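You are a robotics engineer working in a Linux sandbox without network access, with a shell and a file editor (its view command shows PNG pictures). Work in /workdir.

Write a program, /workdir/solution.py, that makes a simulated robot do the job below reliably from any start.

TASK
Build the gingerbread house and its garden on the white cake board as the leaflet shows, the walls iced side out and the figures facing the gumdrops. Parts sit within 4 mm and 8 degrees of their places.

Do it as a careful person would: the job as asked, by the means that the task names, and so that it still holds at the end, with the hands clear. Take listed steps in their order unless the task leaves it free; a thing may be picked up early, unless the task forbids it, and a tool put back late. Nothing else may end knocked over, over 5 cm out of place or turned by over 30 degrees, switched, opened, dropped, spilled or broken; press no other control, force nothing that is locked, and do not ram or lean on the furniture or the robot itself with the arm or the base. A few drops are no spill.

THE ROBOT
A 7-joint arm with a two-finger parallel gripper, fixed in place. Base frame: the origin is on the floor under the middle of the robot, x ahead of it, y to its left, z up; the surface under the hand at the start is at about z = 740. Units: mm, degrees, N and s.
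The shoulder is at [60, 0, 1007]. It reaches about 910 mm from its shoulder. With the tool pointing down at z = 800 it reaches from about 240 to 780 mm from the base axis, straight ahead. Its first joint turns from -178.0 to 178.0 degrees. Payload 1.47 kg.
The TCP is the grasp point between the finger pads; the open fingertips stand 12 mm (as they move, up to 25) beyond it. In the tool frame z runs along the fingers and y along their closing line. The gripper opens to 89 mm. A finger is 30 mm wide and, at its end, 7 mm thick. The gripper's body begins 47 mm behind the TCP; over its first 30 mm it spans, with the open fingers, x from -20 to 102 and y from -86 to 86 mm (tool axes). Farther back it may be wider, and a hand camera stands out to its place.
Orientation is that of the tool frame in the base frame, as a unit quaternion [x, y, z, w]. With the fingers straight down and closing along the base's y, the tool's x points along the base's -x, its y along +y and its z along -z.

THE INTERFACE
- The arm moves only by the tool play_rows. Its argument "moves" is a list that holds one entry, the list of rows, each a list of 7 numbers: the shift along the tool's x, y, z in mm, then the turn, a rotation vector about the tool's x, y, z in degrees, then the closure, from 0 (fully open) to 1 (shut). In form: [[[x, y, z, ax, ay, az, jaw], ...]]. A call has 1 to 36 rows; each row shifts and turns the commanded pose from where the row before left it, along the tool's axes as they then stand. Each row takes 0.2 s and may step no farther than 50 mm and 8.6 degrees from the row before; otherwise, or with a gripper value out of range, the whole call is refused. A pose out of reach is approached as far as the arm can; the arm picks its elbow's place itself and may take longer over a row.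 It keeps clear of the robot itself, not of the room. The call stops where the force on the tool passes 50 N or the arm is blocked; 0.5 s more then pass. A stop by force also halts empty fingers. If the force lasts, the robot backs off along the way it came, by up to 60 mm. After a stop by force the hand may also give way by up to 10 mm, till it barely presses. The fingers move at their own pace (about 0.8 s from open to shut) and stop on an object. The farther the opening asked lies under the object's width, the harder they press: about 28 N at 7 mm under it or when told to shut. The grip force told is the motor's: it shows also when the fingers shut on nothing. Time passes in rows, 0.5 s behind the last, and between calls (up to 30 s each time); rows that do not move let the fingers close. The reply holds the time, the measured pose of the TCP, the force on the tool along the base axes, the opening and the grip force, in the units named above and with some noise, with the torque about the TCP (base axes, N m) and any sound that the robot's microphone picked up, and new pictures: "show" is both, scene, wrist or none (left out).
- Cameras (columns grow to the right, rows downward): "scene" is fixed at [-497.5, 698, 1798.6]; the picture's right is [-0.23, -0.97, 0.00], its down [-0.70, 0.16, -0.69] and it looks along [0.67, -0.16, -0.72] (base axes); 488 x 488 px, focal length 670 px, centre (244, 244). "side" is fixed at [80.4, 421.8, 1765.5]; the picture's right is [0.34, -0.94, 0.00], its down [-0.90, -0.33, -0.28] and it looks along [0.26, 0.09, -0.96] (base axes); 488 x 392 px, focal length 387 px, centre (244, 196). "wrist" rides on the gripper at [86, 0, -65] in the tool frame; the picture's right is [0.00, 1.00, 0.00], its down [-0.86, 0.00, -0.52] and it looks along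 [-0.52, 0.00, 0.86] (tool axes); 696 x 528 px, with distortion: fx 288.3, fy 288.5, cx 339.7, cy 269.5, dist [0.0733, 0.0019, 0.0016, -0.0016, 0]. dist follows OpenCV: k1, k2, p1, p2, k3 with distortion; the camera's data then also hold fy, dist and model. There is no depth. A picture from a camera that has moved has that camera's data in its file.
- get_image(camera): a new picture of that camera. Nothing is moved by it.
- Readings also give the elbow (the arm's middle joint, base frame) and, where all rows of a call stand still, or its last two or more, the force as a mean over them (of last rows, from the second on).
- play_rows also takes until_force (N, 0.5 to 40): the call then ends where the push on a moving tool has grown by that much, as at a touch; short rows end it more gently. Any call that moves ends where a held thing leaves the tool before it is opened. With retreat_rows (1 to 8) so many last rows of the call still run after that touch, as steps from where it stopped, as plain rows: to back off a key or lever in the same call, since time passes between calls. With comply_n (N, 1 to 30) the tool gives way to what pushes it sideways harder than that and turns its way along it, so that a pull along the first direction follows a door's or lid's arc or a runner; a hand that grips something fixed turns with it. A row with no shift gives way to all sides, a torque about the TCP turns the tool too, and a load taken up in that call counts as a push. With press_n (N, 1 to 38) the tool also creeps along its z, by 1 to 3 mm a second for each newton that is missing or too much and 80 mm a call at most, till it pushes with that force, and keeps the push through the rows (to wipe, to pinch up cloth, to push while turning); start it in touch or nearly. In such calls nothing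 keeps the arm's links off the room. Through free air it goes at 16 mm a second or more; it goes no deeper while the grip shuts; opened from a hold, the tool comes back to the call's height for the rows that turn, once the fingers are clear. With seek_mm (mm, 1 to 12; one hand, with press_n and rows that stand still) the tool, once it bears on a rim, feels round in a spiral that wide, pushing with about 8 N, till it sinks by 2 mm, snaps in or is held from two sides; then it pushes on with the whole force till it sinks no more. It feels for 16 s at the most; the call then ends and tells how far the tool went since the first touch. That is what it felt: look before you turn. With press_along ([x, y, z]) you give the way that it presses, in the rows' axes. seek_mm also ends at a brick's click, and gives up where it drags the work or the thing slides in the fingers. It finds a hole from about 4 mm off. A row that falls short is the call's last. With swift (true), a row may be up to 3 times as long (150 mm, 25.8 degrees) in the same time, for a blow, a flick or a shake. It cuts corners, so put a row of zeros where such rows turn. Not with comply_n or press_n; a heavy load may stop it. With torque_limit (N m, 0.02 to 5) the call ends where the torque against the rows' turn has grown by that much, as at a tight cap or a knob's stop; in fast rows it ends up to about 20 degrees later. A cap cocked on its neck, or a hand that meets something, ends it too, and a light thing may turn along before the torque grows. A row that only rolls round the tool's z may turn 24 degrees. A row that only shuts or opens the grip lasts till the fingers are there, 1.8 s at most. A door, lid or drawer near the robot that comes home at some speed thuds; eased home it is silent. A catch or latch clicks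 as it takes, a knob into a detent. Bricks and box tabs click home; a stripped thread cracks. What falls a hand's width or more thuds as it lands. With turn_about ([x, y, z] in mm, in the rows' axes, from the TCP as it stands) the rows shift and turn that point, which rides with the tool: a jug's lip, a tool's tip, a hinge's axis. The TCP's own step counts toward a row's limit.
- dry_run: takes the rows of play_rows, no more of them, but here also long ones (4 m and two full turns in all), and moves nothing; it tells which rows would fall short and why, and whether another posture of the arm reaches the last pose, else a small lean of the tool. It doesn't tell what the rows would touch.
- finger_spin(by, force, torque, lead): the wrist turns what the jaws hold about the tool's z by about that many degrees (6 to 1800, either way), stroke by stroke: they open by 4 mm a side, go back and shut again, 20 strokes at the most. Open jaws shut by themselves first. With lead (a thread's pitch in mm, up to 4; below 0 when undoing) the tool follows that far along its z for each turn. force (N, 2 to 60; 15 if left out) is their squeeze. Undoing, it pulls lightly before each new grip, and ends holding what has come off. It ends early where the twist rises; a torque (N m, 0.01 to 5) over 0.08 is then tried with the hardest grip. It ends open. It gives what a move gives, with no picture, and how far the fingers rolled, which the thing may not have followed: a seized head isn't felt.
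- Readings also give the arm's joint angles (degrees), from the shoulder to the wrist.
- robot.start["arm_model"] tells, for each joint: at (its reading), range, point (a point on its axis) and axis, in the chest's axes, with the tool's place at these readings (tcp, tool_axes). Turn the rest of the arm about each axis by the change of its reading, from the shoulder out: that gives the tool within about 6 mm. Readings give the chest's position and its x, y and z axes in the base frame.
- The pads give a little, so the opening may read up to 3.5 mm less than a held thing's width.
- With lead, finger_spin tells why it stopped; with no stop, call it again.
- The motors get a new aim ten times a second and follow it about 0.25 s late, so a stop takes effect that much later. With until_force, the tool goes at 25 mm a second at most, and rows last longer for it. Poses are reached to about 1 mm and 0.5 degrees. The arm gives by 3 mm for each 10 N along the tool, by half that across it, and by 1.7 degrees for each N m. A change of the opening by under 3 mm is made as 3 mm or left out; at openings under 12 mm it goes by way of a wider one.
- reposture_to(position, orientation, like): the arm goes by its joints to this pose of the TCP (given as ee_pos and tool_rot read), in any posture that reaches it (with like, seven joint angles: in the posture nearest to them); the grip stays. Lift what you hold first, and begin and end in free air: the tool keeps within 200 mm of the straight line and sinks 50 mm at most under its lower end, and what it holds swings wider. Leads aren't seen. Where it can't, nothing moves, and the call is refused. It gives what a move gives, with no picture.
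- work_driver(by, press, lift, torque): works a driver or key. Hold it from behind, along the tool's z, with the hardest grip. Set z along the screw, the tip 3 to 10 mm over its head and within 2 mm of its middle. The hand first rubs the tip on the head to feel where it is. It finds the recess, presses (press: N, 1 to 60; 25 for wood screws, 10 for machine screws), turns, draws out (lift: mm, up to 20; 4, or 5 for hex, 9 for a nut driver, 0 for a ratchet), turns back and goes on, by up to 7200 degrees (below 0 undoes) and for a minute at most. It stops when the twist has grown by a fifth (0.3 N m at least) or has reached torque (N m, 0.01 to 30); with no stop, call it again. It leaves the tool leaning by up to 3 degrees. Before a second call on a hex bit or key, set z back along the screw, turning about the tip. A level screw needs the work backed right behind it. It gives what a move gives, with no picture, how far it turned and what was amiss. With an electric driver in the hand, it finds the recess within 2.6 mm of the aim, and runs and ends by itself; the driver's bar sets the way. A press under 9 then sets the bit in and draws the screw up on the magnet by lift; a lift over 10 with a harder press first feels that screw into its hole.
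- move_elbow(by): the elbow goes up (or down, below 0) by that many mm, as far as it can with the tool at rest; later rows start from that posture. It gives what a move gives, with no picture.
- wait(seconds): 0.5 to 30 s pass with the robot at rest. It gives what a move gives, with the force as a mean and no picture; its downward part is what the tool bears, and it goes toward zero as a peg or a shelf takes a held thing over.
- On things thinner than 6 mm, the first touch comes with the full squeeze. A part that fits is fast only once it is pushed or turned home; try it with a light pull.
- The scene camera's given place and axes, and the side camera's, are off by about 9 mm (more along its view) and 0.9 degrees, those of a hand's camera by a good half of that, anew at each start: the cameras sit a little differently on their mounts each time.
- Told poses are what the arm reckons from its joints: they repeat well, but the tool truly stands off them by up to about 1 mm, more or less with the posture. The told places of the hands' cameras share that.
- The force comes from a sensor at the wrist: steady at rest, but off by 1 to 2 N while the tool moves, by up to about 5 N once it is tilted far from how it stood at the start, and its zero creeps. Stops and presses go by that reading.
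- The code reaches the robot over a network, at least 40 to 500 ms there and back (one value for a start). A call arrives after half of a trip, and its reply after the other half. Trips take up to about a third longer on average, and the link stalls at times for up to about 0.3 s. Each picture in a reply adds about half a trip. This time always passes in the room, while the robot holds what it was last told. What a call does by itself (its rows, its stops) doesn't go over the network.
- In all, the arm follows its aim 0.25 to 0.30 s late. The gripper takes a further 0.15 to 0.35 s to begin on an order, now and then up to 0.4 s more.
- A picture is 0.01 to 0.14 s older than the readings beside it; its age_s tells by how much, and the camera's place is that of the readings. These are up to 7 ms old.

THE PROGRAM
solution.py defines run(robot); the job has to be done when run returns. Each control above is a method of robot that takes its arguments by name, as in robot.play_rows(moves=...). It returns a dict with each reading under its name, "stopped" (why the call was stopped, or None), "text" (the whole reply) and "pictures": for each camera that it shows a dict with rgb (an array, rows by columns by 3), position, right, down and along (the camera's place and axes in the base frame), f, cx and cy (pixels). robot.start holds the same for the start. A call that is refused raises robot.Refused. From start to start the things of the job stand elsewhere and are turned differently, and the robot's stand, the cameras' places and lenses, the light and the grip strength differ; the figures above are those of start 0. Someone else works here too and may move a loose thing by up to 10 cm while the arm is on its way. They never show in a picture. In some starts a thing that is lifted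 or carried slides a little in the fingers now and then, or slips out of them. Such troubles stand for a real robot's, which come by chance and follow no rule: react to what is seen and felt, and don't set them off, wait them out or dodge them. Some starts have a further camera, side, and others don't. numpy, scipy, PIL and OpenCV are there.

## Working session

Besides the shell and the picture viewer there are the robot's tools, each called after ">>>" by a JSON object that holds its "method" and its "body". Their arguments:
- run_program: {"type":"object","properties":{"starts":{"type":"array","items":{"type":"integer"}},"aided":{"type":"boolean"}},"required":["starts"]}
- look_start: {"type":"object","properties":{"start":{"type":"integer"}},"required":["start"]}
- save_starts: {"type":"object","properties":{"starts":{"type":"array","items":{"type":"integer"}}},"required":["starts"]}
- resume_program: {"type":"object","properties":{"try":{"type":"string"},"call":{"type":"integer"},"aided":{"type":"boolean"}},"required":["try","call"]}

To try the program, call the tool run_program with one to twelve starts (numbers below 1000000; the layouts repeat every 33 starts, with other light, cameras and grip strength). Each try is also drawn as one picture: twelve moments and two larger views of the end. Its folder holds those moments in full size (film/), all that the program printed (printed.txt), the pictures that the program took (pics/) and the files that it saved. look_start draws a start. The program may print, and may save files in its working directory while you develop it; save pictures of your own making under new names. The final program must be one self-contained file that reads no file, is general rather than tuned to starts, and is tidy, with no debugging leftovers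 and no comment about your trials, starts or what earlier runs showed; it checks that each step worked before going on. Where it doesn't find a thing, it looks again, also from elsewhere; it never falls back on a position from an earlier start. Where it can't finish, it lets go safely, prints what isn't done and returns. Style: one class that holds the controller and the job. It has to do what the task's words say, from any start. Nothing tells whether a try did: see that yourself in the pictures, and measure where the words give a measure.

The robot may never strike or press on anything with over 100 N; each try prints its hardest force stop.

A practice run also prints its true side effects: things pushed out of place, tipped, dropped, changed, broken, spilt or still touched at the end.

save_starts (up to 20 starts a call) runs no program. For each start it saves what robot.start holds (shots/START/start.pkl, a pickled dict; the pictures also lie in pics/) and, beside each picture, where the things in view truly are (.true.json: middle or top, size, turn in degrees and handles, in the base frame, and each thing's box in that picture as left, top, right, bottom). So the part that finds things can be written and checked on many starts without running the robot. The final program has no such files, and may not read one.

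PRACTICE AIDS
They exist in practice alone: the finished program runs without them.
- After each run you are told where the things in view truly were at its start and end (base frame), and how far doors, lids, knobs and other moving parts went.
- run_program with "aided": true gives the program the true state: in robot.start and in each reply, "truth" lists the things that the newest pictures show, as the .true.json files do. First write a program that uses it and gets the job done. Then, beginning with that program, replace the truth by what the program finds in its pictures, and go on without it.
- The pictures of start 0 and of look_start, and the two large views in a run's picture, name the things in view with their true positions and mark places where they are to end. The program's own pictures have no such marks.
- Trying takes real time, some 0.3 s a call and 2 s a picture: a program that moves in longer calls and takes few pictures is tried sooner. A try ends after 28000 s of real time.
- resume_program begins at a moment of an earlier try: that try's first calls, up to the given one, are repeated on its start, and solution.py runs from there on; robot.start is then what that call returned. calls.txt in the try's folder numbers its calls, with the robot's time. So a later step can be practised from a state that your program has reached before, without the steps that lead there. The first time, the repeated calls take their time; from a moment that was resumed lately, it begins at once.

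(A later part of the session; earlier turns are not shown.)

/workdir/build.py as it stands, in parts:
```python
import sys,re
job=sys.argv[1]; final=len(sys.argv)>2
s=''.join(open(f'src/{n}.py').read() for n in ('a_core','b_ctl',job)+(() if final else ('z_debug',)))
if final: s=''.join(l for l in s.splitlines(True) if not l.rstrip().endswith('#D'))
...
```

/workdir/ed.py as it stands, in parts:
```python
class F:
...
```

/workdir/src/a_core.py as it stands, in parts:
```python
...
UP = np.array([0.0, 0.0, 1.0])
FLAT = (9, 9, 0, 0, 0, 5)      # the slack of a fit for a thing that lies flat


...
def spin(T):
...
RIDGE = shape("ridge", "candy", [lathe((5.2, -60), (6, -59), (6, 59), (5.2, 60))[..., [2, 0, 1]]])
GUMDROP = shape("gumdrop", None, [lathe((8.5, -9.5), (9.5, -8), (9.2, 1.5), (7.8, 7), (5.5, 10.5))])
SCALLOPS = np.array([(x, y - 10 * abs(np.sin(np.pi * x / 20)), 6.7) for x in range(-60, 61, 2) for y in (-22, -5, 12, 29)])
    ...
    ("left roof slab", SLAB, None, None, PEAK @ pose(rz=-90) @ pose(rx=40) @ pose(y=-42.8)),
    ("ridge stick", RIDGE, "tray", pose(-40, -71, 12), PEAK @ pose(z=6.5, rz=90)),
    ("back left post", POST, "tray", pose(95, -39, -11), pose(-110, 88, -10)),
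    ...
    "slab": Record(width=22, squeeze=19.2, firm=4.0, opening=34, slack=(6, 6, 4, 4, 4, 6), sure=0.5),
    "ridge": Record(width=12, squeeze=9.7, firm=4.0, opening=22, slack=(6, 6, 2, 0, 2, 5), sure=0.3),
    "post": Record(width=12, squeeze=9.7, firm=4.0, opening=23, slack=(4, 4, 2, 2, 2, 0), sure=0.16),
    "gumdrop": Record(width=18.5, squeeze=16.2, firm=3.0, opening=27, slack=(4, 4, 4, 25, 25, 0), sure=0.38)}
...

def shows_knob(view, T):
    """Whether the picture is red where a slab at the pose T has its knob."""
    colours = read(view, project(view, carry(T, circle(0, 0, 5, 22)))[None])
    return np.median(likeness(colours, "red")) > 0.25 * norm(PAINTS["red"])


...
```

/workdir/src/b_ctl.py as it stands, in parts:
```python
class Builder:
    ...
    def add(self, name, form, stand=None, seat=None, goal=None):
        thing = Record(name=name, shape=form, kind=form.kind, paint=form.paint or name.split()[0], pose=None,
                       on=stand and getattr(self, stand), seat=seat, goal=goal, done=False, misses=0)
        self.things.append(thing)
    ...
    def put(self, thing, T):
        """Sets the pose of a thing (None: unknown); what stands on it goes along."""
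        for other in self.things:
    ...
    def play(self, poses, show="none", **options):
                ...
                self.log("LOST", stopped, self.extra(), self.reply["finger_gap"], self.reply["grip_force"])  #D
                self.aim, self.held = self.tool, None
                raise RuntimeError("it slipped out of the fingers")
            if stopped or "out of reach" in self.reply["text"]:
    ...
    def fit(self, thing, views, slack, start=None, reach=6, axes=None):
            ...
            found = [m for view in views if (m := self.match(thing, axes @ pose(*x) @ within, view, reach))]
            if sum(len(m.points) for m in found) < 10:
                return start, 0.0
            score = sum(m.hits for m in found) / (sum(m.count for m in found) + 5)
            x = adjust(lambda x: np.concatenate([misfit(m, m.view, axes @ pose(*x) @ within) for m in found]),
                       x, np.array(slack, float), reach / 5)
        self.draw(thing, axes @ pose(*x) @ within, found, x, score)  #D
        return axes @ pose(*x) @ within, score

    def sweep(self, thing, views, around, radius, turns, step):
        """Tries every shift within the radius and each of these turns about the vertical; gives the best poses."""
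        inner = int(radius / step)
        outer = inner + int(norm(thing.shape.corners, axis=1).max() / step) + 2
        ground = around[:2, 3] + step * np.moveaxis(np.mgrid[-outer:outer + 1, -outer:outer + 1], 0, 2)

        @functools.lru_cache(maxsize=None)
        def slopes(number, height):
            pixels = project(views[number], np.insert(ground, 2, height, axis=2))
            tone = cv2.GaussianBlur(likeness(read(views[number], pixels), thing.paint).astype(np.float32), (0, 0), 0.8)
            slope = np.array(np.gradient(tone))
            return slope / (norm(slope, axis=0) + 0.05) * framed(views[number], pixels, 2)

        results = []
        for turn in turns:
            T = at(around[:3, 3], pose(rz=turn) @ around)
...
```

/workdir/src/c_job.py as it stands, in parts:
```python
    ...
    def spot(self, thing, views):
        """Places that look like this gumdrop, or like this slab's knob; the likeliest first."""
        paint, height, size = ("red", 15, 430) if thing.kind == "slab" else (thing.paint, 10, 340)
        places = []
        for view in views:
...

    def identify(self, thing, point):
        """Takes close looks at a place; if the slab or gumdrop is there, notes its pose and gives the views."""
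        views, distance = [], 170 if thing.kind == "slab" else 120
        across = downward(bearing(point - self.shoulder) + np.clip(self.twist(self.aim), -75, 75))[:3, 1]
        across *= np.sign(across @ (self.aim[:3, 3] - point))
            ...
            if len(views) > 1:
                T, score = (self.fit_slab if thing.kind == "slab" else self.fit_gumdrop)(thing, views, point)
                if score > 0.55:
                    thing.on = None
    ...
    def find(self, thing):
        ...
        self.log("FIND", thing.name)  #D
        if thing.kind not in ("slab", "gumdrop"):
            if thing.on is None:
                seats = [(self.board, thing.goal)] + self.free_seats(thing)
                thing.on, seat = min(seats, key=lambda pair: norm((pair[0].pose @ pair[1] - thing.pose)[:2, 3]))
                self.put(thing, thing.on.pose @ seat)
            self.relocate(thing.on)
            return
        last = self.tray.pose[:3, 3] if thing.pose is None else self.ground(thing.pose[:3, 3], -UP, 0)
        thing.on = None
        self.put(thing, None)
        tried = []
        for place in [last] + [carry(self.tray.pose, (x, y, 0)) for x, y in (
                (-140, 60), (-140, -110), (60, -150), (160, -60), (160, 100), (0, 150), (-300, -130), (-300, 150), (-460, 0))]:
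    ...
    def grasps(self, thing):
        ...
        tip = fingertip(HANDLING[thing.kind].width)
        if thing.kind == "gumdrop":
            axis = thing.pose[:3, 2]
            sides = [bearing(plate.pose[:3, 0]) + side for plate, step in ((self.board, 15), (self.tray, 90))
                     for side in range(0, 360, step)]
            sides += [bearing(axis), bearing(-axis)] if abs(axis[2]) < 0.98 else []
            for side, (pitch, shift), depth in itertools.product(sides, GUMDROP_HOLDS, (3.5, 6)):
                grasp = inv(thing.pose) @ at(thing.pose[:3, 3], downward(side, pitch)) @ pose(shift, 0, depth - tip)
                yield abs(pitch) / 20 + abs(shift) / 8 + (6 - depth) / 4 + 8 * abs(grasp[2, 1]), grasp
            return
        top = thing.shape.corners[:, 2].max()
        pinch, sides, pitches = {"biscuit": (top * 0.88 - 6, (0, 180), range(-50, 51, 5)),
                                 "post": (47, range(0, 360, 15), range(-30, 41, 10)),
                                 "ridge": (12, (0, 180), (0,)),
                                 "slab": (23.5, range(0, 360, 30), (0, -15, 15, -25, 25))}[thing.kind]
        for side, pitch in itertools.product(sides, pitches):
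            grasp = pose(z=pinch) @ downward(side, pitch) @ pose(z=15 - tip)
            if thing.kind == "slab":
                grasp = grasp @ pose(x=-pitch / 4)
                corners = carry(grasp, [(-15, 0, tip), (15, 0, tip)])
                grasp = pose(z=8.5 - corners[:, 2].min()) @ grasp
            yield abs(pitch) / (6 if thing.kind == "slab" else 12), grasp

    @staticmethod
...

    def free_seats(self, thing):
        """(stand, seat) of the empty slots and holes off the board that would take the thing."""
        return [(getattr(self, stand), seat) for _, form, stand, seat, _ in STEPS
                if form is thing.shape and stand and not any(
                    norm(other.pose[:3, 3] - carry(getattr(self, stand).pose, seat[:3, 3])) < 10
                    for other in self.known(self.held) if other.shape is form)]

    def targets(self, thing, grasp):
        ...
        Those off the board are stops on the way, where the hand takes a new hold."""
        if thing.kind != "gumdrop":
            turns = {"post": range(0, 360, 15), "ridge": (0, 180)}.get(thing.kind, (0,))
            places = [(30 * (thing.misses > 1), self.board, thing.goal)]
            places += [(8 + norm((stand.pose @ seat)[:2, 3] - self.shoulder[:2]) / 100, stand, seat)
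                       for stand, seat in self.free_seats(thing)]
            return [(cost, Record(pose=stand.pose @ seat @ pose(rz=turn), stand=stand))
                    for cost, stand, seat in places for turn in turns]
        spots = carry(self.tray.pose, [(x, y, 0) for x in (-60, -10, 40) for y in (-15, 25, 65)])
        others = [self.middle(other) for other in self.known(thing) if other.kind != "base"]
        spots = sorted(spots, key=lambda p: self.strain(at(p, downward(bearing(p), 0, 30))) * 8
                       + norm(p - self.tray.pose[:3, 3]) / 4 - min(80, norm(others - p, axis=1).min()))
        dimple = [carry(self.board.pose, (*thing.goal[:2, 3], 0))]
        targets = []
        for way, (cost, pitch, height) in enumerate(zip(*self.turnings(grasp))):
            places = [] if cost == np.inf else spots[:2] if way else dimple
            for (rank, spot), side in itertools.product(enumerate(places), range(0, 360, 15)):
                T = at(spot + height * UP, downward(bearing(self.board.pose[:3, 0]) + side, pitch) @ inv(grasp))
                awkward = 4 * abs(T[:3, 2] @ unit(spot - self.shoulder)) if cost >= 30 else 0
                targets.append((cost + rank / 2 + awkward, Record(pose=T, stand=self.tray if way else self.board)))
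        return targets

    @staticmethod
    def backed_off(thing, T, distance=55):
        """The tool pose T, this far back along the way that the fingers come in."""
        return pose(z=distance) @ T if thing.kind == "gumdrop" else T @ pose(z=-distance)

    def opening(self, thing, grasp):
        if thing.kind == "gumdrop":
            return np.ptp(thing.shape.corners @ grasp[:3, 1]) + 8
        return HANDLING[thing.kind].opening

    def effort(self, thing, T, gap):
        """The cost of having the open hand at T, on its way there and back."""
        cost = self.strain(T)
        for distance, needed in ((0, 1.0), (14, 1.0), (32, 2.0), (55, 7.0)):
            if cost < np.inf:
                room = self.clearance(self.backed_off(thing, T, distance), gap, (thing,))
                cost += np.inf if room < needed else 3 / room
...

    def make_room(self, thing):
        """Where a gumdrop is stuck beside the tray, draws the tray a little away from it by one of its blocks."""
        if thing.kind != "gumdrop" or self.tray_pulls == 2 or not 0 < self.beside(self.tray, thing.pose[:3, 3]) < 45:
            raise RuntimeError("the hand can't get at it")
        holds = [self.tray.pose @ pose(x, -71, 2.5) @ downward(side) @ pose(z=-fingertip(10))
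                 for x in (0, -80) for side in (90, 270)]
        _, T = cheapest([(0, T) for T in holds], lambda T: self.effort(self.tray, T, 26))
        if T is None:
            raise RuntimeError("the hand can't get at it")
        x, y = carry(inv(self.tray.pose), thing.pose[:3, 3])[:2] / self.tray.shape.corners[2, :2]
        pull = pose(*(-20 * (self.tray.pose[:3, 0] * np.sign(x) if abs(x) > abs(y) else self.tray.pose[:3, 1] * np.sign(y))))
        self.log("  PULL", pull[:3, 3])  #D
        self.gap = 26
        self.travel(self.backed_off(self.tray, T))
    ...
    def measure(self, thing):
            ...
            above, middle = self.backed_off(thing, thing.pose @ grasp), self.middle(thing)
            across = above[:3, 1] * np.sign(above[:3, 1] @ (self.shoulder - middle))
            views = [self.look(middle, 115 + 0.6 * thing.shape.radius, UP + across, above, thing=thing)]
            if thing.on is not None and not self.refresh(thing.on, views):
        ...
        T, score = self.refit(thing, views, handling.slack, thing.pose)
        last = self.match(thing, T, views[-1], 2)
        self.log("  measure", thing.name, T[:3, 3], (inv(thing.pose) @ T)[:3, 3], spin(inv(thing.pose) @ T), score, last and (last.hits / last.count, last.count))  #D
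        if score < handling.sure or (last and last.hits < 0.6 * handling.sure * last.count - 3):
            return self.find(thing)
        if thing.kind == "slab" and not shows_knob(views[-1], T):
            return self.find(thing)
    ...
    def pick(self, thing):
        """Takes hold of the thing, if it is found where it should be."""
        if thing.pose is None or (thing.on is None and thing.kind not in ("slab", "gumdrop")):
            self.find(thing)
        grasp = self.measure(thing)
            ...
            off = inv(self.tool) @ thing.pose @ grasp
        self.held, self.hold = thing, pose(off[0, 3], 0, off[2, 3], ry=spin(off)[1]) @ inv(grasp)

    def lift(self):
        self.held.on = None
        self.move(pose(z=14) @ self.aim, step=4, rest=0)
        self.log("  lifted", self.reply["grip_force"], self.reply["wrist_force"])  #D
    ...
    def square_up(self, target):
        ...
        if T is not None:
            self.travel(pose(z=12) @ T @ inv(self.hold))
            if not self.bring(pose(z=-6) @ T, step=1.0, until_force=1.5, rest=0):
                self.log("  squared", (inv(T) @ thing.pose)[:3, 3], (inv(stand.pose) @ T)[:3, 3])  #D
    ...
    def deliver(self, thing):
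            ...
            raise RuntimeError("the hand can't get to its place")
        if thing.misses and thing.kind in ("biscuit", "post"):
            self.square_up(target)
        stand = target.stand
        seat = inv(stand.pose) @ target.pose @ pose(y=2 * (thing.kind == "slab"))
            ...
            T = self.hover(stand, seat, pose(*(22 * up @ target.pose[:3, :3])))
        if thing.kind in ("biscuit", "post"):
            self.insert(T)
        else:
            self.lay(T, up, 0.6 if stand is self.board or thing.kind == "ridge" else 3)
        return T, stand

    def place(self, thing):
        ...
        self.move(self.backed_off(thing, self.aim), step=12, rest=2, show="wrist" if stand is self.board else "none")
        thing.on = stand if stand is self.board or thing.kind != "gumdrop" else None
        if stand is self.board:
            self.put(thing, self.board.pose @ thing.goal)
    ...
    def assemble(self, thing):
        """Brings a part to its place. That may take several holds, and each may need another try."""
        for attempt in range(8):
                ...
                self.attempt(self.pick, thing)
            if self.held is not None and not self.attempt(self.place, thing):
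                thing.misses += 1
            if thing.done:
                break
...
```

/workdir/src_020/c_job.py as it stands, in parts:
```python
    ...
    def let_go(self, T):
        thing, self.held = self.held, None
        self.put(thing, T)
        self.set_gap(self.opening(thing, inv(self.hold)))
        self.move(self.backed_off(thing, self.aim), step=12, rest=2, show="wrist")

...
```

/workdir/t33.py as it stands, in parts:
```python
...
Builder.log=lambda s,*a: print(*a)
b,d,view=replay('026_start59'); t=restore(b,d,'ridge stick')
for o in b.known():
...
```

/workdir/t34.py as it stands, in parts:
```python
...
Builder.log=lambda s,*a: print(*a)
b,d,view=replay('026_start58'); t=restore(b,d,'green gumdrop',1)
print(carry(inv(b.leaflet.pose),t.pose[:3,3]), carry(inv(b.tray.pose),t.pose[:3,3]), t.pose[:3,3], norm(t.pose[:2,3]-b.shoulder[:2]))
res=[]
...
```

View /workdir/v/a.png

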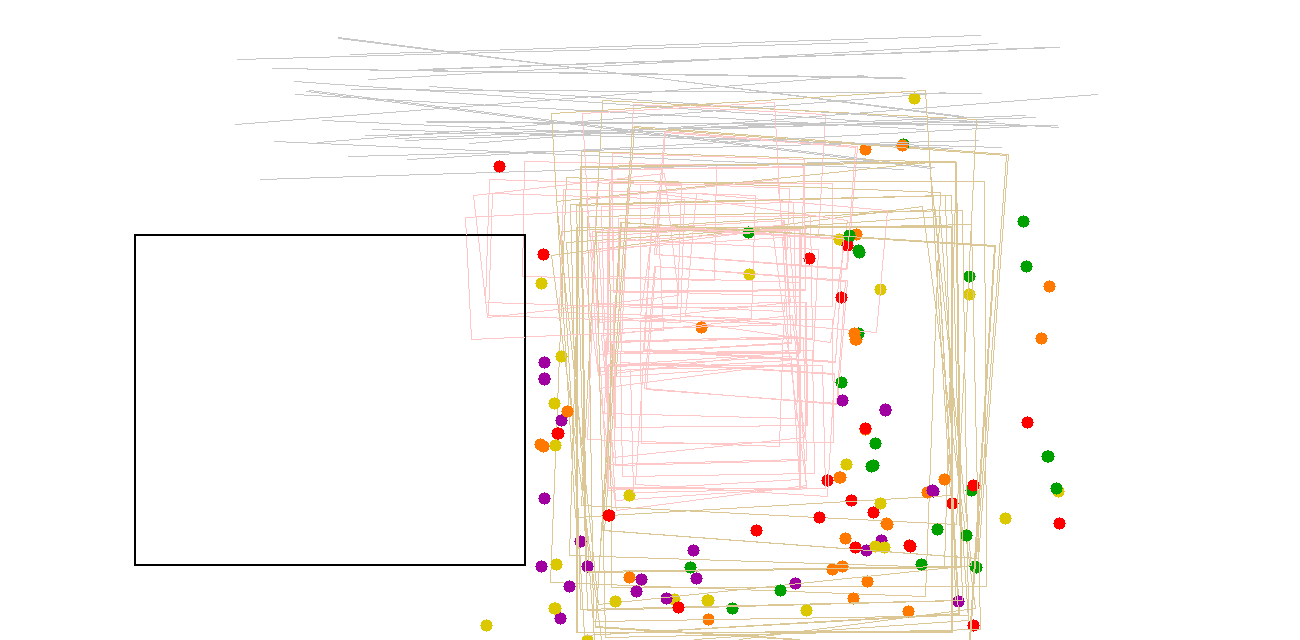

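```bash
cd /workdir && python - <<'E'
from ed import *
core('''FLAT = (9, 9, 0, 0, 0, 5)      # the slack of a fit for a thing that lies flat
''','''FLAT = (9, 9, 0, 0, 0, 5)      # the slack of a fit for a thing that lies flat
''')
core('''GUMDROP = shape("gumdrop"''','''END_FOR_END = pose(z=60, rx=180)       # turns a post over
GUMDROP = shape("gumdrop"''')
core('slack=(6, 6, 2, 0, 2, 5), sure=0.3)','slack=(6, 6, 2, 0, 2, 5), sure=0.42)')
core('slack=(4, 4, 2, 2, 2, 0), sure=0.16)','slack=(4, 4, 2, 2, 2, 0), sure=0.38)')
core('''def shows_knob(view, T):
    """Whether the picture is red where a slab at the pose T has its knob."""
    colours = read(view, project(view, carry(T, circle(0, 0, 5, 22)))[None])
    return np.median(likeness(colours, "red")) > 0.25 * norm(PAINTS["red"])
''','''def is_red(view, points):
    return likeness(read(view, project(view, points)[None])[0], "red") > 0.25 * norm(PAINTS["red"])
''')
job('''        if thing.kind == "slab" and not shows_knob(views[-1], T):''','''        if thing.kind == "slab" and is_red(views[-1], carry(T, circle(0, 0, 5, 22))).mean() < 0.5:''')
ctl('''                       on=stand and getattr(self, stand), seat=seat, goal=goal, done=False, misses=0)''',
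'''                       low=None, high=None, on=stand and getattr(self, stand), seat=seat, goal=goal, done=False, misses=0)''')
ctl('''        """Sets the pose of a thing (None: unknown); what stands on it goes along."""''','''        """Sets the pose of a thing; what stands on it goes along. With None it is lost, and its last bounds are kept."""''')
ctl('''                self.aim, self.held = self.tool, None
''','''                self.put(self.held, None)
                self.aim, self.held = self.tool, None
''')
ctl('''            if sum(len(m.points) for m in found) < 10:
                return start, 0.0
            score = sum(m.hits for m in found) / (sum(m.count for m in found) + 5)
            x = adjust(lambda x: np.concatenate([misfit(m, m.view, axes @ pose(*x) @ within) for m in found]),
                       x, np.array(slack, float), reach / 5)
        self.draw(thing, axes @ pose(*x) @ within, found, x, score)  #D
        return axes @ pose(*x) @ within, score
''','''            if sum(len(m.points) for m in found) < 10:
                x, score = np.zeros(6), 0.0
                break
            score = sum(m.hits for m in found) / (sum(m.count for m in found) + 5)
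            x = adjust(lambda x: np.concatenate([misfit(m, m.view, axes @ pose(*x) @ within) for m in found]),
                       x, np.array(slack, float), reach / 5)
        T = axes @ pose(*x) @ within
        if thing.paint == "candy" and thing is not self.held:
            score = (score + self.stripes(thing, T, views)) / 2
        if found: self.draw(thing, T, found, x, score)  #D
        return T, score

    def stripes(self, thing, T, views):
        """How well the views show red stripes along a candy stick at the pose T, whose white parts hardly show."""
        axis = carry(T, np.linspace(*thing.shape.solids[0][[0, -1]].mean(axis=1), 50))
        along, red = unit(axis[-1] - axis[0]), []
        for view in views:
            sight = unit(view.pose[:3, 3] - axis)
            points = axis + 6 * unit(sight - np.outer(sight @ along, along))
            seen = framed(view, project(view, points)) & ~self.hidden(points, view.pose[:3, 3], thing, view)
            red += list(is_red(view, points)[seen & (abs(sight @ along) < 0.95)])
        return min(1.0, 2.2 * sum(red) / (len(red) + 3))
''')
job('''        """Places that look like this gumdrop, or like this slab's knob; the likeliest first."""
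        paint, height, size = ("red", 15, 430) if thing.kind == "slab" else (thing.paint, 10, 340)
''','''        """Places that look like this gumdrop, this slab's knob or this stick's stripes; the likeliest first."""
        paint, height, size = {"ginger": ("red", 15, 430), "candy": ("red", 6, 70)}.get(thing.paint, (thing.paint, 10, 340))
''')
job('''    def identify(self, thing, point):
        """Takes close looks at a place; if the slab or gumdrop is there, notes its pose and gives the views."""
        views, distance = [], 170 if thing.kind == "slab" else 120
''','''    def fit_stick(self, thing, views, near):
        """Fits a stick that lies near this point, or is in a seat there."""
        slack = HANDLING[thing.kind].slack
        lying = pose(*self.ground(near, -UP, 6), ry=90 * (thing.kind == "post"))
        poses = self.sweep(thing, views, lying, 80, range(0, 180, 4), 2)[:4]
        poses += [stand.pose @ seat for stand, seat in self.seats(thing) if norm((stand.pose @ seat - lying)[:2, 3]) < 60]
        fits = [self.fit(thing, views, slack, T) for T in poses]
        self.log("  stick", [(carry(inv(self.board.pose) @ T, thing.shape.middle), round(s, 2)) for T, s in fits])  #D
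        return max(fits, key=lambda result: result[1])

    def identify(self, thing, point):
        """Takes close looks at a place; if the slab, stick or gumdrop is there, notes its pose and gives the views."""
        fitter, distance = {"slab": (self.fit_slab, 170), "gumdrop": (self.fit_gumdrop, 120)}.get(
            thing.kind, (self.fit_stick, 160))
        views = []
''')
job('''                T, score = (self.fit_slab if thing.kind == "slab" else self.fit_gumdrop)(thing, views, point)
''','''                T, score = fitter(thing, views, point)
''')
job('''        if thing.kind not in ("slab", "gumdrop"):
            if thing.on is None:
                seats = [(self.board, thing.goal)] + self.free_seats(thing)
                thing.on, seat = min(seats, key=lambda pair: norm((pair[0].pose @ pair[1] - thing.pose)[:2, 3]))
                self.put(thing, thing.on.pose @ seat)
            self.relocate(thing.on)
            return
        last = self.tray.pose[:3, 3] if thing.pose is None else self.ground(thing.pose[:3, 3], -UP, 0)
        thing.on = None
        self.put(thing, None)
        tried = []
''','''        last = self.tray.pose[:3, 3] if thing.low is None else self.ground((thing.low + thing.high) / 2, -UP, 0)
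        thing.on = None
        self.put(thing, None)
        if thing.kind == "biscuit":
            thing.on, seat = min(self.seats(thing), key=lambda pair: norm((pair[0].pose @ pair[1])[:3, 3] - last))
            self.put(thing, thing.on.pose @ seat)
            self.relocate(thing.on)
            return
        tried = []
''')
job('''    def free_seats(self, thing):
        """(stand, seat) of the empty slots and holes off the board that would take the thing."""
        return [(getattr(self, stand), seat) for _, form, stand, seat, _ in STEPS
                if form is thing.shape and stand and not any(
                    norm(other.pose[:3, 3] - carry(getattr(self, stand).pose, seat[:3, 3])) < 10
                    for other in self.known(self.held) if other.shape is form)]
''','''    def seats(self, thing):
        """(stand, seat) of the thing's place on the board, and of the empty slots and holes off it that would take it."""
        others = [other for other in self.known(self.held) if other.shape is thing.shape]
        seats = [(getattr(self, stand), seat) for _, form, stand, seat, _ in STEPS if form is thing.shape and stand]
        return [(self.board, thing.goal)] + [(stand, seat) for stand, seat in seats if all(
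            norm(self.middle(other) - carry(stand.pose @ seat, thing.shape.middle)) > 10 for other in others)]

    def free_spots(self, thing):
        """Two places on the tray where the thing can lie clear of the others, and is easy to take again."""
        spots = carry(self.tray.pose, [(x, y, 0) for x in (-60, -10, 40) for y in (-15, 25, 65)])
        others = [self.middle(other) for other in self.known(thing) if other.kind != "base"]
        return sorted(spots, key=lambda p: self.strain(at(p, downward(bearing(p), 0, 30))) * 8
                      + norm(p - self.tray.pose[:3, 3]) / 4 - min(80, norm(others - p, axis=1).min()))[:2]
''')
job('''        if thing.kind != "gumdrop":
            turns = {"post": range(0, 360, 15), "ridge": (0, 180)}.get(thing.kind, (0,))
            places = [(30 * (thing.misses > 1), self.board, thing.goal)]
            places += [(8 + norm((stand.pose @ seat)[:2, 3] - self.shoulder[:2]) / 100, stand, seat)
                       for stand, seat in self.free_seats(thing)]
            return [(cost, Record(pose=stand.pose @ seat @ pose(rz=turn), stand=stand))
                    for cost, stand, seat in places for turn in turns]
        spots = carry(self.tray.pose, [(x, y, 0) for x in (-60, -10, 40) for y in (-15, 25, 65)])
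        others = [self.middle(other) for other in self.known(thing) if other.kind != "base"]
        spots = sorted(spots, key=lambda p: self.strain(at(p, downward(bearing(p), 0, 30))) * 8
                       + norm(p - self.tray.pose[:3, 3]) / 4 - min(80, norm(others - p, axis=1).min()))
        dimple = [carry(self.board.pose, (*thing.goal[:2, 3], 0))]
        targets = []
        for way, (cost, pitch, height) in enumerate(zip(*self.turnings(grasp))):
            places = [] if cost == np.inf else spots[:2] if way else dimple
            for (rank, spot), side in itertools.product(enumerate(places), range(0, 360, 15)):
                T = at(spot + height * UP, downward(bearing(self.board.pose[:3, 0]) + side, pitch) @ inv(grasp))
                awkward = 4 * abs(T[:3, 2] @ unit(spot - self.shoulder)) if cost >= 30 else 0
                targets.append((cost + rank / 2 + awkward, Record(pose=T, stand=self.tray if way else self.board)))
        return targets
''','''        targets = []
        if thing.kind == "gumdrop":
            spots = self.free_spots(thing)
            ready = all(part.done for part in self.parts if part.kind != "gumdrop")
            dimple = [carry(self.board.pose, (*thing.goal[:2, 3], 0))] * ready
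            for way, (cost, pitch, height) in enumerate(zip(*self.turnings(grasp))):
                places = [] if cost == np.inf else spots if way else dimple
                for (rank, spot), side in itertools.product(enumerate(places), range(0, 360, 15)):
                    T = at(spot + height * UP, downward(bearing(self.board.pose[:3, 0]) + side, pitch) @ inv(grasp))
                    awkward = 4 * abs(T[:3, 2] @ unit(spot - self.shoulder)) if cost >= 30 else 0
                    targets.append((cost + rank / 2 + awkward, Record(pose=T, stand=self.tray if way else self.board)))
        elif thing.kind == "post" and abs(grasp[2, 2]) < 0.25:
            for spot, side in itertools.product(self.free_spots(thing), range(0, 360, 15)):
                T = downward(side) @ inv(grasp)
                T = pose(*(spot + 6 * UP - carry(T, thing.shape.middle))) @ T
                targets.append((30 - 4 * abs(T[:3, 2] @ unit(spot - self.shoulder)), Record(pose=T, stand=self.tray)))
        else:
            turns = {"post": range(0, 360, 15), "ridge": (0, 180)}.get(thing.kind, (0,))
            over = END_FOR_END if thing.kind == "post" and grasp[2, 2] > 0 else np.eye(4)
            for (stand, seat), turn in itertools.product(self.seats(thing), turns):
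                T = stand.pose @ seat @ pose(rz=turn) @ over
                cost = 30 * (thing.misses > 1) if stand is self.board else 8 + norm(T[:2, 3] - self.shoulder[:2]) / 100
                targets.append((cost, Record(pose=T, stand=stand)))
        return targets
''')
job('''        top = thing.shape.corners[:, 2].max()
        pinch, sides, pitches = {"biscuit": (top * 0.88 - 6, (0, 180), range(-50, 51, 5)),
                                 "post": (47, range(0, 360, 15), range(-30, 41, 10)),
                                 "ridge": (12, (0, 180), (0,)),
                                 "slab": (23.5, range(0, 360, 30), (0, -15, 15, -25, 25))}[thing.kind]
        for side, pitch in itertools.product(sides, pitches):
            grasp = pose(z=pinch) @ downward(side, pitch) @ pose(z=15 - tip)
            if thing.kind == "slab":
                grasp = grasp @ pose(x=-pitch / 4)
                corners = carry(grasp, [(-15, 0, tip), (15, 0, tip)])
                grasp = pose(z=8.5 - corners[:, 2].min()) @ grasp
            yield abs(pitch) / (6 if thing.kind == "slab" else 12), grasp
''','''        if thing.kind == "post" and abs(thing.pose[2, 2]) < 0.5:
            # The lower corners of the fingers take a lying post near one end, so that it can be stood up.
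            for end, pitch, along in itertools.product((1, -1), (0, -40, -30, 30, 40, 50, 60), (21, 12)):
                corner = self.middle(thing) + end * along * thing.pose[:3, 2] - 4.3 * UP
                lean = downward(bearing(-end * thing.pose[:3, 2]) + 180 * (pitch < 0), pitch)
                yield (21 - along) / 6, inv(thing.pose) @ at(corner, lean) @ pose(math.copysign(15, pitch), 0, -tip)
            return
        top = thing.shape.corners[:, 2].max()
        pinch, sides, pitches, shifts = {"biscuit": (top * 0.88 - 6, (0, 180), range(-50, 51, 5), (0,)),
                                         "post": (47, range(0, 360, 15), range(-30, 41, 10), (0,)),
                                         "ridge": (12, (0, 180), (0, -20, 20, -35, 35), (0, -9, 9, -18, 18)),
                                         "slab": (23.5, range(0, 360, 30), (0, -15, 15, -25, 25), (0,))}[thing.kind]
        for side, pitch, shift in itertools.product(sides, pitches, shifts):
            grasp = pose(shift, 0, pinch) @ downward(side, pitch) @ pose(z=15 - tip)
            if thing.kind in ("slab", "ridge"):
                grasp = grasp @ pose(x=-pitch / 4)
                corners = carry(grasp, [(-15, 0, tip), (15, 0, tip)])
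                grasp = pose(z=pinch - 15 - corners[:, 2].min()) @ grasp
            yield abs(pitch) / (6 if thing.kind in ("slab", "ridge") else 12) + abs(shift) / 9, grasp
''')
job('''    def make_room(self, thing):
        """Where a gumdrop is stuck beside the tray, draws the tray a little away from it by one of its blocks."""
        if thing.kind != "gumdrop" or self.tray_pulls == 2 or not 0 < self.beside(self.tray, thing.pose[:3, 3]) < 45:
            raise RuntimeError("the hand can't get at it")
''','''    def make_room(self, thing):
        """Moves a gumdrop that is in the hand's way to a stick, or the tray where a gumdrop is stuck beside it."""
        if thing.kind == "gumdrop" and self.tray_pulls < 2 and 0 < self.beside(self.tray, thing.pose[:3, 3]) < 45:
            return self.draw_tray(thing)
        distances = {norm(self.middle(other) - self.middle(thing)): other
                     for other in self.known() if other.kind == "gumdrop" and not other.done}
        if thing.paint != "candy" or min(distances, default=np.inf) > 60:
            raise RuntimeError("the hand can't get at it")
        self.pick(distances[min(distances)])

    def draw_tray(self, thing):
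        """Draws the tray a little away from the thing, by one of its blocks."""
''')
job('''        if thing.kind == "gumdrop":
            self.gap = HANDLING["gumdrop"].opening
            views = self.identify(thing, thing.pose[:3, 3])
            if views is None:
                return self.find(thing)
            for plate in (self.board, self.tray):
                if self.beside(plate, thing.pose[:3, 3]) < 50 and not self.refresh(plate, views):
                    self.relocate(plate)
''','''        if thing.kind == "gumdrop":
            self.gap = HANDLING["gumdrop"].opening
            views = self.identify(thing, thing.pose[:3, 3])
            if views is None:
                return self.find(thing)
            for plate in (self.board, self.tray):
                if self.beside(plate, thing.pose[:3, 3]) < 50 and not self.refresh(plate, views):
                    self.relocate(plate)
''')
job('''            across = above[:3, 1] * np.sign(above[:3, 1] @ (self.shoulder - middle))
''','''            across = above[:3, 1] * math.copysign(1, above[:3, 1] @ (self.shoulder - middle))
''')
job('''        last = self.match(thing, T, views[-1], 2)
''','''        last = thing.paint != "candy" and self.match(thing, T, views[-1], 2)
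''')
job('''        if thing.kind == "gumdrop":
            grasp = inv(T) @ pose(*(T - thing.pose)[:3, 3]) @ thing.pose @ grasp
''','''        if thing.kind == "gumdrop":
            grasp = inv(T) @ pose(*(T - thing.pose)[:3, 3]) @ thing.pose @ grasp
''')
job('''        if thing.pose is None or (thing.on is None and thing.kind not in ("slab", "gumdrop")):
''','''        if thing.pose is None:
''')
job('''        self.held, self.hold = thing, pose(off[0, 3], 0, off[2, 3], ry=spin(off)[1]) @ inv(grasp)
''','''        self.held, self.hold = thing, pose(off[0, 3], 0, off[2, 3], ry=spin(off)[1]) @ inv(grasp)
        if thing.kind == "post" and thing.on is None:
            self.hold = self.hold @ END_FOR_END if grasp[2, 2] > 0 else self.hold
            thing.misses = 1
''')
job('''        if thing.misses and thing.kind in ("biscuit", "post"):
            self.square_up(target)
''','''        upright = thing.kind in ("biscuit", "post") and target.pose[2, 2] > 0.9
        if upright and thing.misses:
            self.square_up(target)
''')
job('''        if thing.kind in ("biscuit", "post"):
            self.insert(T)
        else:
            self.lay(T, up, 0.6 if stand is self.board or thing.kind == "ridge" else 3)
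        return T, stand
''','''        if upright:
            self.insert(T)
        else:
            self.lay(T, up, 0.6 if stand is self.board or thing.kind == "ridge" else 3)
        return T, stand if upright or stand is self.board or thing.kind == "ridge" else None
''')
job('''        thing.on = stand if stand is self.board or thing.kind != "gumdrop" else None
''','''        thing.on = stand
''')
job('''            self.travel(pose(z=12) @ T @ inv(self.hold))
            if not self.bring(pose(z=-6) @ T, step=1.0''','''            self.travel(pose(z=14) @ T @ inv(self.hold))
            if not self.bring(pose(z=-9) @ T, step=1.0''')
job('''            if self.held is not None and not self.attempt(self.place, thing):
                thing.misses += 1
''','''            held = self.held
            if held is not None and not self.attempt(self.place, held):
                held.misses += 1
''')
job('''        """Brings a part to its place. That may take several holds, and each may need another try."""''','''        """Brings a part to its place. That may take several holds, also of what is in the way, and several tries."""''')
E
grep -n "self.axes\|up = (stand\|tolerance, tolerance" src/c_job.py; python build.py c_job && python t33.py | head -3; sed -i 's/^print(carry(inv(b.leaflet/b.put(b.leaflet,b.leaflet.pose@pose(-8.1,-.9,-1.1)); print(b.choose_grasp(t) is not None)\n&/' t34.py; python t34.py | head -5
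```

```text
547:        self.settle(above @ inv(self.hold), self.hold[:3, 3], (tolerance, tolerance, 2), target)
574:        up = (stand.pose @ seat)[:3, 2] if thing.kind == "slab" else UP
1651 lines
red gumdrop [-111.65 -149.5    -6.34]
yellow gumdrop [ 73.52 -77.36   9.66]
green gumdrop [-10.78 132.05   9.66]
False
[224.37  11.23   8.92] [ 89.24 190.67  -7.25] [798.45 233.4  748.94] 774.4244905454221
[-3.3   2.71 11.71 21.07] [  0.96 118.23  60.    44.  ]
[-5.47  0.43  9.43 20.05] [  1.01 118.23  60.    44.  ]
[-6.79 -0.89  8.04 19.54] [  1.03 103.23  60.    44.  ]
```

```bash
cd /workdir && python - <<'E'
from ed import *
job('''        """Moves a gumdrop that is in the hand's way to a stick, or the tray where a gumdrop is stuck beside it."""
        if thing.kind == "gumdrop" and self.tray_pulls < 2 and 0 < self.beside(self.tray, thing.pose[:3, 3]) < 45:
            return self.draw_tray(thing)
''','''        """Frees a gumdrop that lies in a tight spot, or takes up a gumdrop that is in the hand's way to a stick."""
        if thing.kind == "gumdrop":
            wedged = self.tray_pulls < 2 and 0 < self.beside(self.tray, thing.pose[:3, 3]) < 30
            return self.draw_tray(thing) if wedged else self.rake(thing)
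''')
job('''    def draw_tray(self, thing):
''','''    def rake(self, thing):
        """Draws a gumdrop a little way into the open with the tips of the fingers, which stand apart like a fork."""
        centre, self.gap = thing.pose[:3, 3], 10
        hulls = [faces for other in self.known(thing) for faces in other.hulls]
        options = []
        for side in range(0, 360, 15):
            way = -pose(rz=side)[:3, 0]
            track = np.insert(centre + np.outer((10, 20, 30, 40), way), 3, 1, axis=1)
            room = np.min([(track @ faces.T).max(axis=1) for faces in hulls], axis=0)
            cost = norm(track[-1, :2] - self.shoulder[:2]) / 20 - min(25, room[-1]) / 4 if room.min() > 7 else np.inf
            for pitch, behind, aside in itertools.product((0, 20, 35, 50), (16, 22, 28, 34), (0, -4, 4)):
                T = at(self.ground(centre, -UP, 3) - behind * way, downward(side, pitch)) @ pose(15, aside, -fingertip(10))
                options.append((cost + pitch / 30 + behind / 20 + abs(aside) / 3, (T, pose(*((25 + behind) * way)) @ T)))

        def surcharge(stroke):
            start, end = stroke
            room = min(*(self.clearance(pose(z=z) @ start, 10) for z in (0, 12, 30, 55)), self.clearance(end, 10, (thing,)))
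            return self.strain(start) + self.strain(end) + 3 / room if room > 1 else np.inf

        _, stroke = cheapest(options, surcharge)
        if stroke is None:
            raise RuntimeError("the hand can't get at it")
        start, end = stroke
        self.log("  RAKE", (end - start)[:3, 3] @ self.board.pose[:3, :3], angle(start[:3, 2], -UP), self.strain(start), self.clearance(start, 10))  #D
        self.travel(self.backed_off(thing, start))
        if self.move(start, step=3.5, until_force=1.5):
            self.move(end, step=2.5, until_force=3)
        self.log("  raked", (self.tool - start)[:3, 3], self.reply["stopped"])  #D
        self.put(thing, pose(*(35 * unit((end - start)[:3, 3]))) @ thing.pose)
        self.move(self.backed_off(thing, self.aim), step=12)

    def draw_tray(self, thing):
''')
E
python build.py c_job; cat > t38.py <<'E'
exec(open('rep.py').read())
Builder.log=lambda s,*a: print(*a)
b,d,view=replay('026_start58'); t=restore(b,d,'green gumdrop',1)
b.put(b.leaflet,b.leaflet.pose@pose(-8.1,-.9,-1.1))
b.travel=b.move=lambda *a,**k: True
t0=time.process_time(); b.rake(t); print(time.process_time()-t0)
print(carry(inv(b.leaflet.pose),t.pose[:3,3])); b.choose_grasp(t)
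b,d,view=replay('026_start59'); t=restore(b,d,'ridge stick');t0=time.process_time(); b.choose_grasp(t); print(time.process_time()-t0)
E
python t38.py; grep -h PULL -B3 runs/02*/log.txt | grep -E "gumdrop .*axis|PULL" | cut -c1-120
```

```text
1683 lines
[384 1033s]   gumdrop purple gumdrop [141.38 -65.93  -7.34] axis [ 1.   -0.03  0.02] 0.75 next 0.55
[384 1033s]   PULL [  1.21 -19.96  -0.  ]Traceback (most recent call last):
  File "/workdir/t38.py", line 6, in <module>
    t0=time.process_time(); b.rake(t); print(time.process_time()-t0)
                            ~~~~~~^^^
  File "<string>", line 1229, in rake
RuntimeError: the hand can't get at it
```

```bash
cd /workdir && cat > t39.py <<'E'
exec(open('rep.py').read())
Builder.log=lambda s,*a: print(*a)
b,d,view=replay('026_start58'); thing=restore(b,d,'green gumdrop',1)
b.put(b.leaflet,b.leaflet.pose@pose(-8.1,-.9,-1.1)); self=b
centre=thing.pose[:3,3]; L=bearing(b.leaflet.pose[:3,0]); res=[]
for side in range(0,360,15):
    way = -pose(rz=side)[:3, 0]
    for pitch, behind, aside in itertools.product((0, 20, 35, 50), (16, 22, 28, 34), (0, -4, 4)):
        T = at(self.ground(centre, -UP, 3) - behind * way, downward(side, pitch)) @ pose(15, aside, -fingertip(10))
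        E=pose(*((25 + behind) * way)) @ T
        if b.strain(T)<np.inf:
            c=[self.clearance(pose(z=z) @ T, 10) for z in (0, 12, 30, 55)]+[self.clearance(E, 10, (thing,))]
            res.append((min(c),round(wrap(side-L)),pitch,behind,aside,np.array(c),round(b.strain(T),1),self.clearance(T,10,(thing,))))
for r in sorted(res,key=lambda r:-r[0])[:10]: print(r[1:])
for side in (60,90,120):
  for pitch in (20,35,50):
    T = at(self.ground(centre, -UP, 3) +28*pose(rz=side+L)[:3,0], downward(side+L, pitch)) @ pose(15, 0, -fingertip(10)); a=b.posture(T); print(side,pitch,round(a.span),round(a.bend),round(a.roll),round(a.twist))
E
python t39.py
```

```text
(88, 50, 16, 4, array([-5.29, -2.65,  0.48,  4.13,  2.23]), 1.5, -5.2909583800130235)
(73, 35, 16, 4, array([-6.44, -4.25, -0.08,  5.71,  2.01]), 1.3, -6.4353910319288445)
(58, 35, 16, 4, array([-6.45, -3.47,  1.47,  8.19,  0.14]), 1.9, -6.446206968170827)
(88, 50, 22, 4, array([-7.08, -4.48, -1.64,  2.65,  2.23]), 1.5, -7.080858531479407)
(103, 50, 16, 4, array([-7.09, -5.23, -3.31, -0.15,  2.23]), 0.2, -7.0861972724189)
(43, 35, 16, 4, array([-7.95, -4.59,  1.72,  8.98, -2.58]), 1.0, -7.951419644628942)
(88, 50, 16, 0, array([-8.  , -5.55, -2.7 ,  1.73,  2.23]), 1.6, -8.003898571634863)
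(73, 35, 22, 4, array([-8.24, -5.41, -1.24,  4.33,  2.01]), 1.2, -8.243117641321419)
(88, 35, 16, 4, array([-8.52, -5.72, -2.38,  1.64,  2.43]), 0.3, -8.516392137808396)
(88, 50, 28, 4, array([-8.6 , -6.6 , -3.61,  1.14,  2.23]), 1.4, -8.596933475416051)
60 20 653 55 0 1
60 35 601 15 2 2
60 50 571 12 177 2
90 20 658 58 12 35
90 35 616 29 35 58
90 50 594 23 81 90
120 20 675 68 19 68
120 35 650 63 36 79
120 50 639 56 57 100
```

```bash
cd /workdir && python - <<'E'
from ed import *
s=job.s; a=s.index('    def rake(self, thing):'); b=s.index('    def draw_tray(self, thing):')
job(s[a:b],'''    def nudge(self, thing):
        """Pushes a gumdrop a little way into the open with the tips of the shut fingers."""
        centre, self.gap = thing.pose[:3, 3], 0
        hulls = [faces for other in self.known(thing) for faces in other.hulls]
        options = []
        for heading in range(0, 360, 15):
            way = pose(rz=heading)
            track = np.insert(centre + np.outer((8, 16, 26), way[:3, 0]), 3, 1, axis=1)
            room = np.min([(track @ faces.T).max(axis=1) for faces in hulls], axis=0)
            cost = norm(track[-1, :2] - self.shoulder[:2]) / 20 - min(25, room[-1]) / 2 if room.min() > 7 else np.inf
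            for sign, pitch, roll, aside in itertools.product((1, -1), (0, -15, 15), (0, 20, 35, 45), (0, -5, 5, -10, 10)):
                T = downward(-90 * sign, pitch, roll * sign) @ pose(z=-fingertip(0))
                tips = carry(T, rectangle(0, 0, 30, 14, fingertip(0)))
                T = at(self.ground(centre, -UP, 2), way) @ pose(-14 - tips[:, 0].max(), aside, -tips[:, 2].min()) @ T
                options.append((cost + abs(pitch) / 10 + roll / 40 + abs(aside) / 5, (T, pose(*(30 * way[:3, 0])) @ T)))

        def surcharge(stroke):
            start, end = stroke
            cost = self.strain(start) + self.strain(end)
            if cost == np.inf:
                return cost
            room = min(*(self.clearance(pose(z=z) @ start, 0) for z in (0, 12, 30, 55)), self.clearance(end, 0, (thing,)))
            return cost + 3 / room if room > 0.8 else np.inf

        _, stroke = cheapest(options, surcharge)
        if stroke is None:
            raise RuntimeError("the hand can't get at it")
        start, end = stroke
        self.log("  NUDGE", (end - start)[:3, 3] @ self.board.pose[:3, :3], angle(start[:3, 2], -UP), self.strain(start), self.clearance(start, 0))  #D
        self.travel(self.backed_off(thing, start))
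        if self.move(start, step=3.5, until_force=1.5):
            self.move(end, step=2.5, until_force=3)
            self.put(thing, pose(*(0.8 * (self.tool - start)[:3, 3])) @ thing.pose)
        self.log("  nudged", (self.tool - start)[:3, 3], self.reply["stopped"])  #D
        self.move(self.backed_off(thing, self.aim), step=12)

''')
job('self.rake(thing)','self.nudge(thing)')
E
python build.py c_job; sed -i 's/b.rake(t)/b.nudge(t)/; s/^b.travel=b.move=.*/def mv(T,**k):\n    b.tool=b.aim=T; return True\nb.travel=b.move=mv/' t38.py; python t38.py
```

```text
1688 lines
  NUDGE [ 7.74 28.98 -0.  ] 19.999999999999993 0.0056504197187418025 2.0
  nudged [25.98 15.    0.  ] None
2.0540698199999996
[231.28  34.21   8.92]
  grasp ridge stick 7.846743335226375 side 0.013737580475094546 tilt 20.000000000000036 span 457.80139928152573 room 2.2089568738671232 [ 1.13 -0.   26.74] 
0.14043306300000014
```

```bash
cd /workdir && python - <<'E'
from ed import *
s=job.s; a=s.index('    def nudge(self, thing):'); b=s.index('    def draw_tray(self, thing):')
job(s[a:b],'''    def plan_push(self, thing, heading, length):
        """The cost and the two ends of the best stroke that pushes a gumdrop so with the tips of the shut fingers."""
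        way = pose(*self.ground(thing.pose[:3, 3], -UP, 2), rz=heading)
        strokes = []
        for sign, pitch, roll, aside in itertools.product((1, -1), (0, -15, 15), (0, 20, 35, 45), (0, -5, 5, -10, 10)):
            T = downward(-90 * sign, pitch, roll * sign) @ pose(z=-fingertip(0))
            tips = carry(T, rectangle(0, 0, 30, 14, fingertip(0)))
            stroke = [way @ pose(x - tips[:, 0].max(), aside, -tips[:, 2].min()) @ T for x in (-14, length - 9.5)]
            strokes.append((abs(pitch) / 10 + roll / 40 + abs(aside) / 5 + sum(map(self.strain, stroke)), stroke))

        def surcharge(stroke):
            start, end = stroke
            room = min(*(self.clearance(pose(z=z) @ start, 0) for z in (0, 12, 30, 55)), self.clearance(end, 0, (thing,)))
            return 3 / room if room > 0.8 else np.inf

        return cheapest(strokes, surcharge)

    def nudge(self, thing):
        """Pushes a gumdrop a little way, to where the hand can take it."""
        here = thing.pose
        hulls = [faces for other in self.known(thing) for faces in other.hulls]
        options = []
        for heading, length in itertools.product(range(0, 360, 15), (22, 40)):
            track = np.insert(here[:3, 3] + np.outer(np.linspace(8, length, 4), pose(rz=heading)[:3, 0]), 3, 1, axis=1)
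            room = np.min([(track @ faces.T).max(axis=1) for faces in hulls], axis=0)
            if room.min() > 7:
                cost, stroke = self.plan_push(thing, heading, length)
                options.append((cost + length / 10 - min(30, room[-1]) / 3, (stroke, at(track[-1, :3], here))))

        def surcharge(option):
            self.put(thing, option[1])
            return np.inf if self.choose_grasp(thing) is None else 0

        _, best = cheapest(options, surcharge)
        self.put(thing, here)
        if best is None:
            raise RuntimeError("the hand can't get at it")
        (start, end), there = best
        self.log("  NUDGE", (end - start)[:3, 3] @ self.board.pose[:3, :3], angle(start[:3, 2], -UP), self.strain(start), self.clearance(start, 0))  #D
        self.gap = 0
        self.travel(self.backed_off(thing, start))
        if self.move(start, step=3.5, until_force=1.5) and self.move(end, step=2.5, until_force=3):
            self.put(thing, there)
        self.log("  nudged", (self.tool - start)[:3, 3], self.reply["stopped"])  #D
        self.move(self.backed_off(thing, self.aim), step=12)

''')
E
python build.py c_job; python t38.py
```

```text
1698 lines
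  grasp green gumdrop 34.534105942745434 side 89.99733444714047 tilt 44.999999999999986 span 609.750245899063 room 1.1121577668575355 [-8.   -0.   21.46] 22.83374736200564
  NUDGE [31.44 31.49 -0.  ] 24.81421690459227 0.2950538320327723 0.8659039254041545
  nudged [44.5  0.   0. ] None
6.70893832
[253.5   38.65   8.92]
  grasp green gumdrop 35.10502361213574 side 89.99733444714047 tilt 44.999999999999986 span 609.750245899063 room 1.1121577668575355 [-8.   -0.   21.46] 22.83374736200564
  grasp ridge stick 7.846743335226375 side 0.013737580475094546 tilt 20.000000000000036 span 457.80139928152573 room 2.2089568738671232 [ 1.13 -0.   26.74] 
0.11018082800000073
```

```bash
cd /workdir && cat > src/x_drop.py <<'E'

_play = Builder.play
_todo = {"ridge stick", "back left post", "front left post", "front right post"}
def _drop_play(self, poses, show="none", **options):
    if self.held is not None and self.held.name in _todo and show == "wrist" and len(poses) > 5:
        _todo.discard(self.held.name)
        rng = np.random.default_rng(int(abs(self.tool[0, 3]) * 1000))
        k = int(rng.integers(2, len(poses) - 2))
        _play(self, poses[:k])
        self.log("DROP", self.held.name, carry(inv(self.board.pose), self.middle(self.held)))
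        self.gap = 24
        return _play(self, [self.aim])
    return _play(self, poses, show, **options)
Builder.play = _drop_play
E
python build.py c_job; cat src/x_drop.py >> solution.py
```

```text
1698 lines
```

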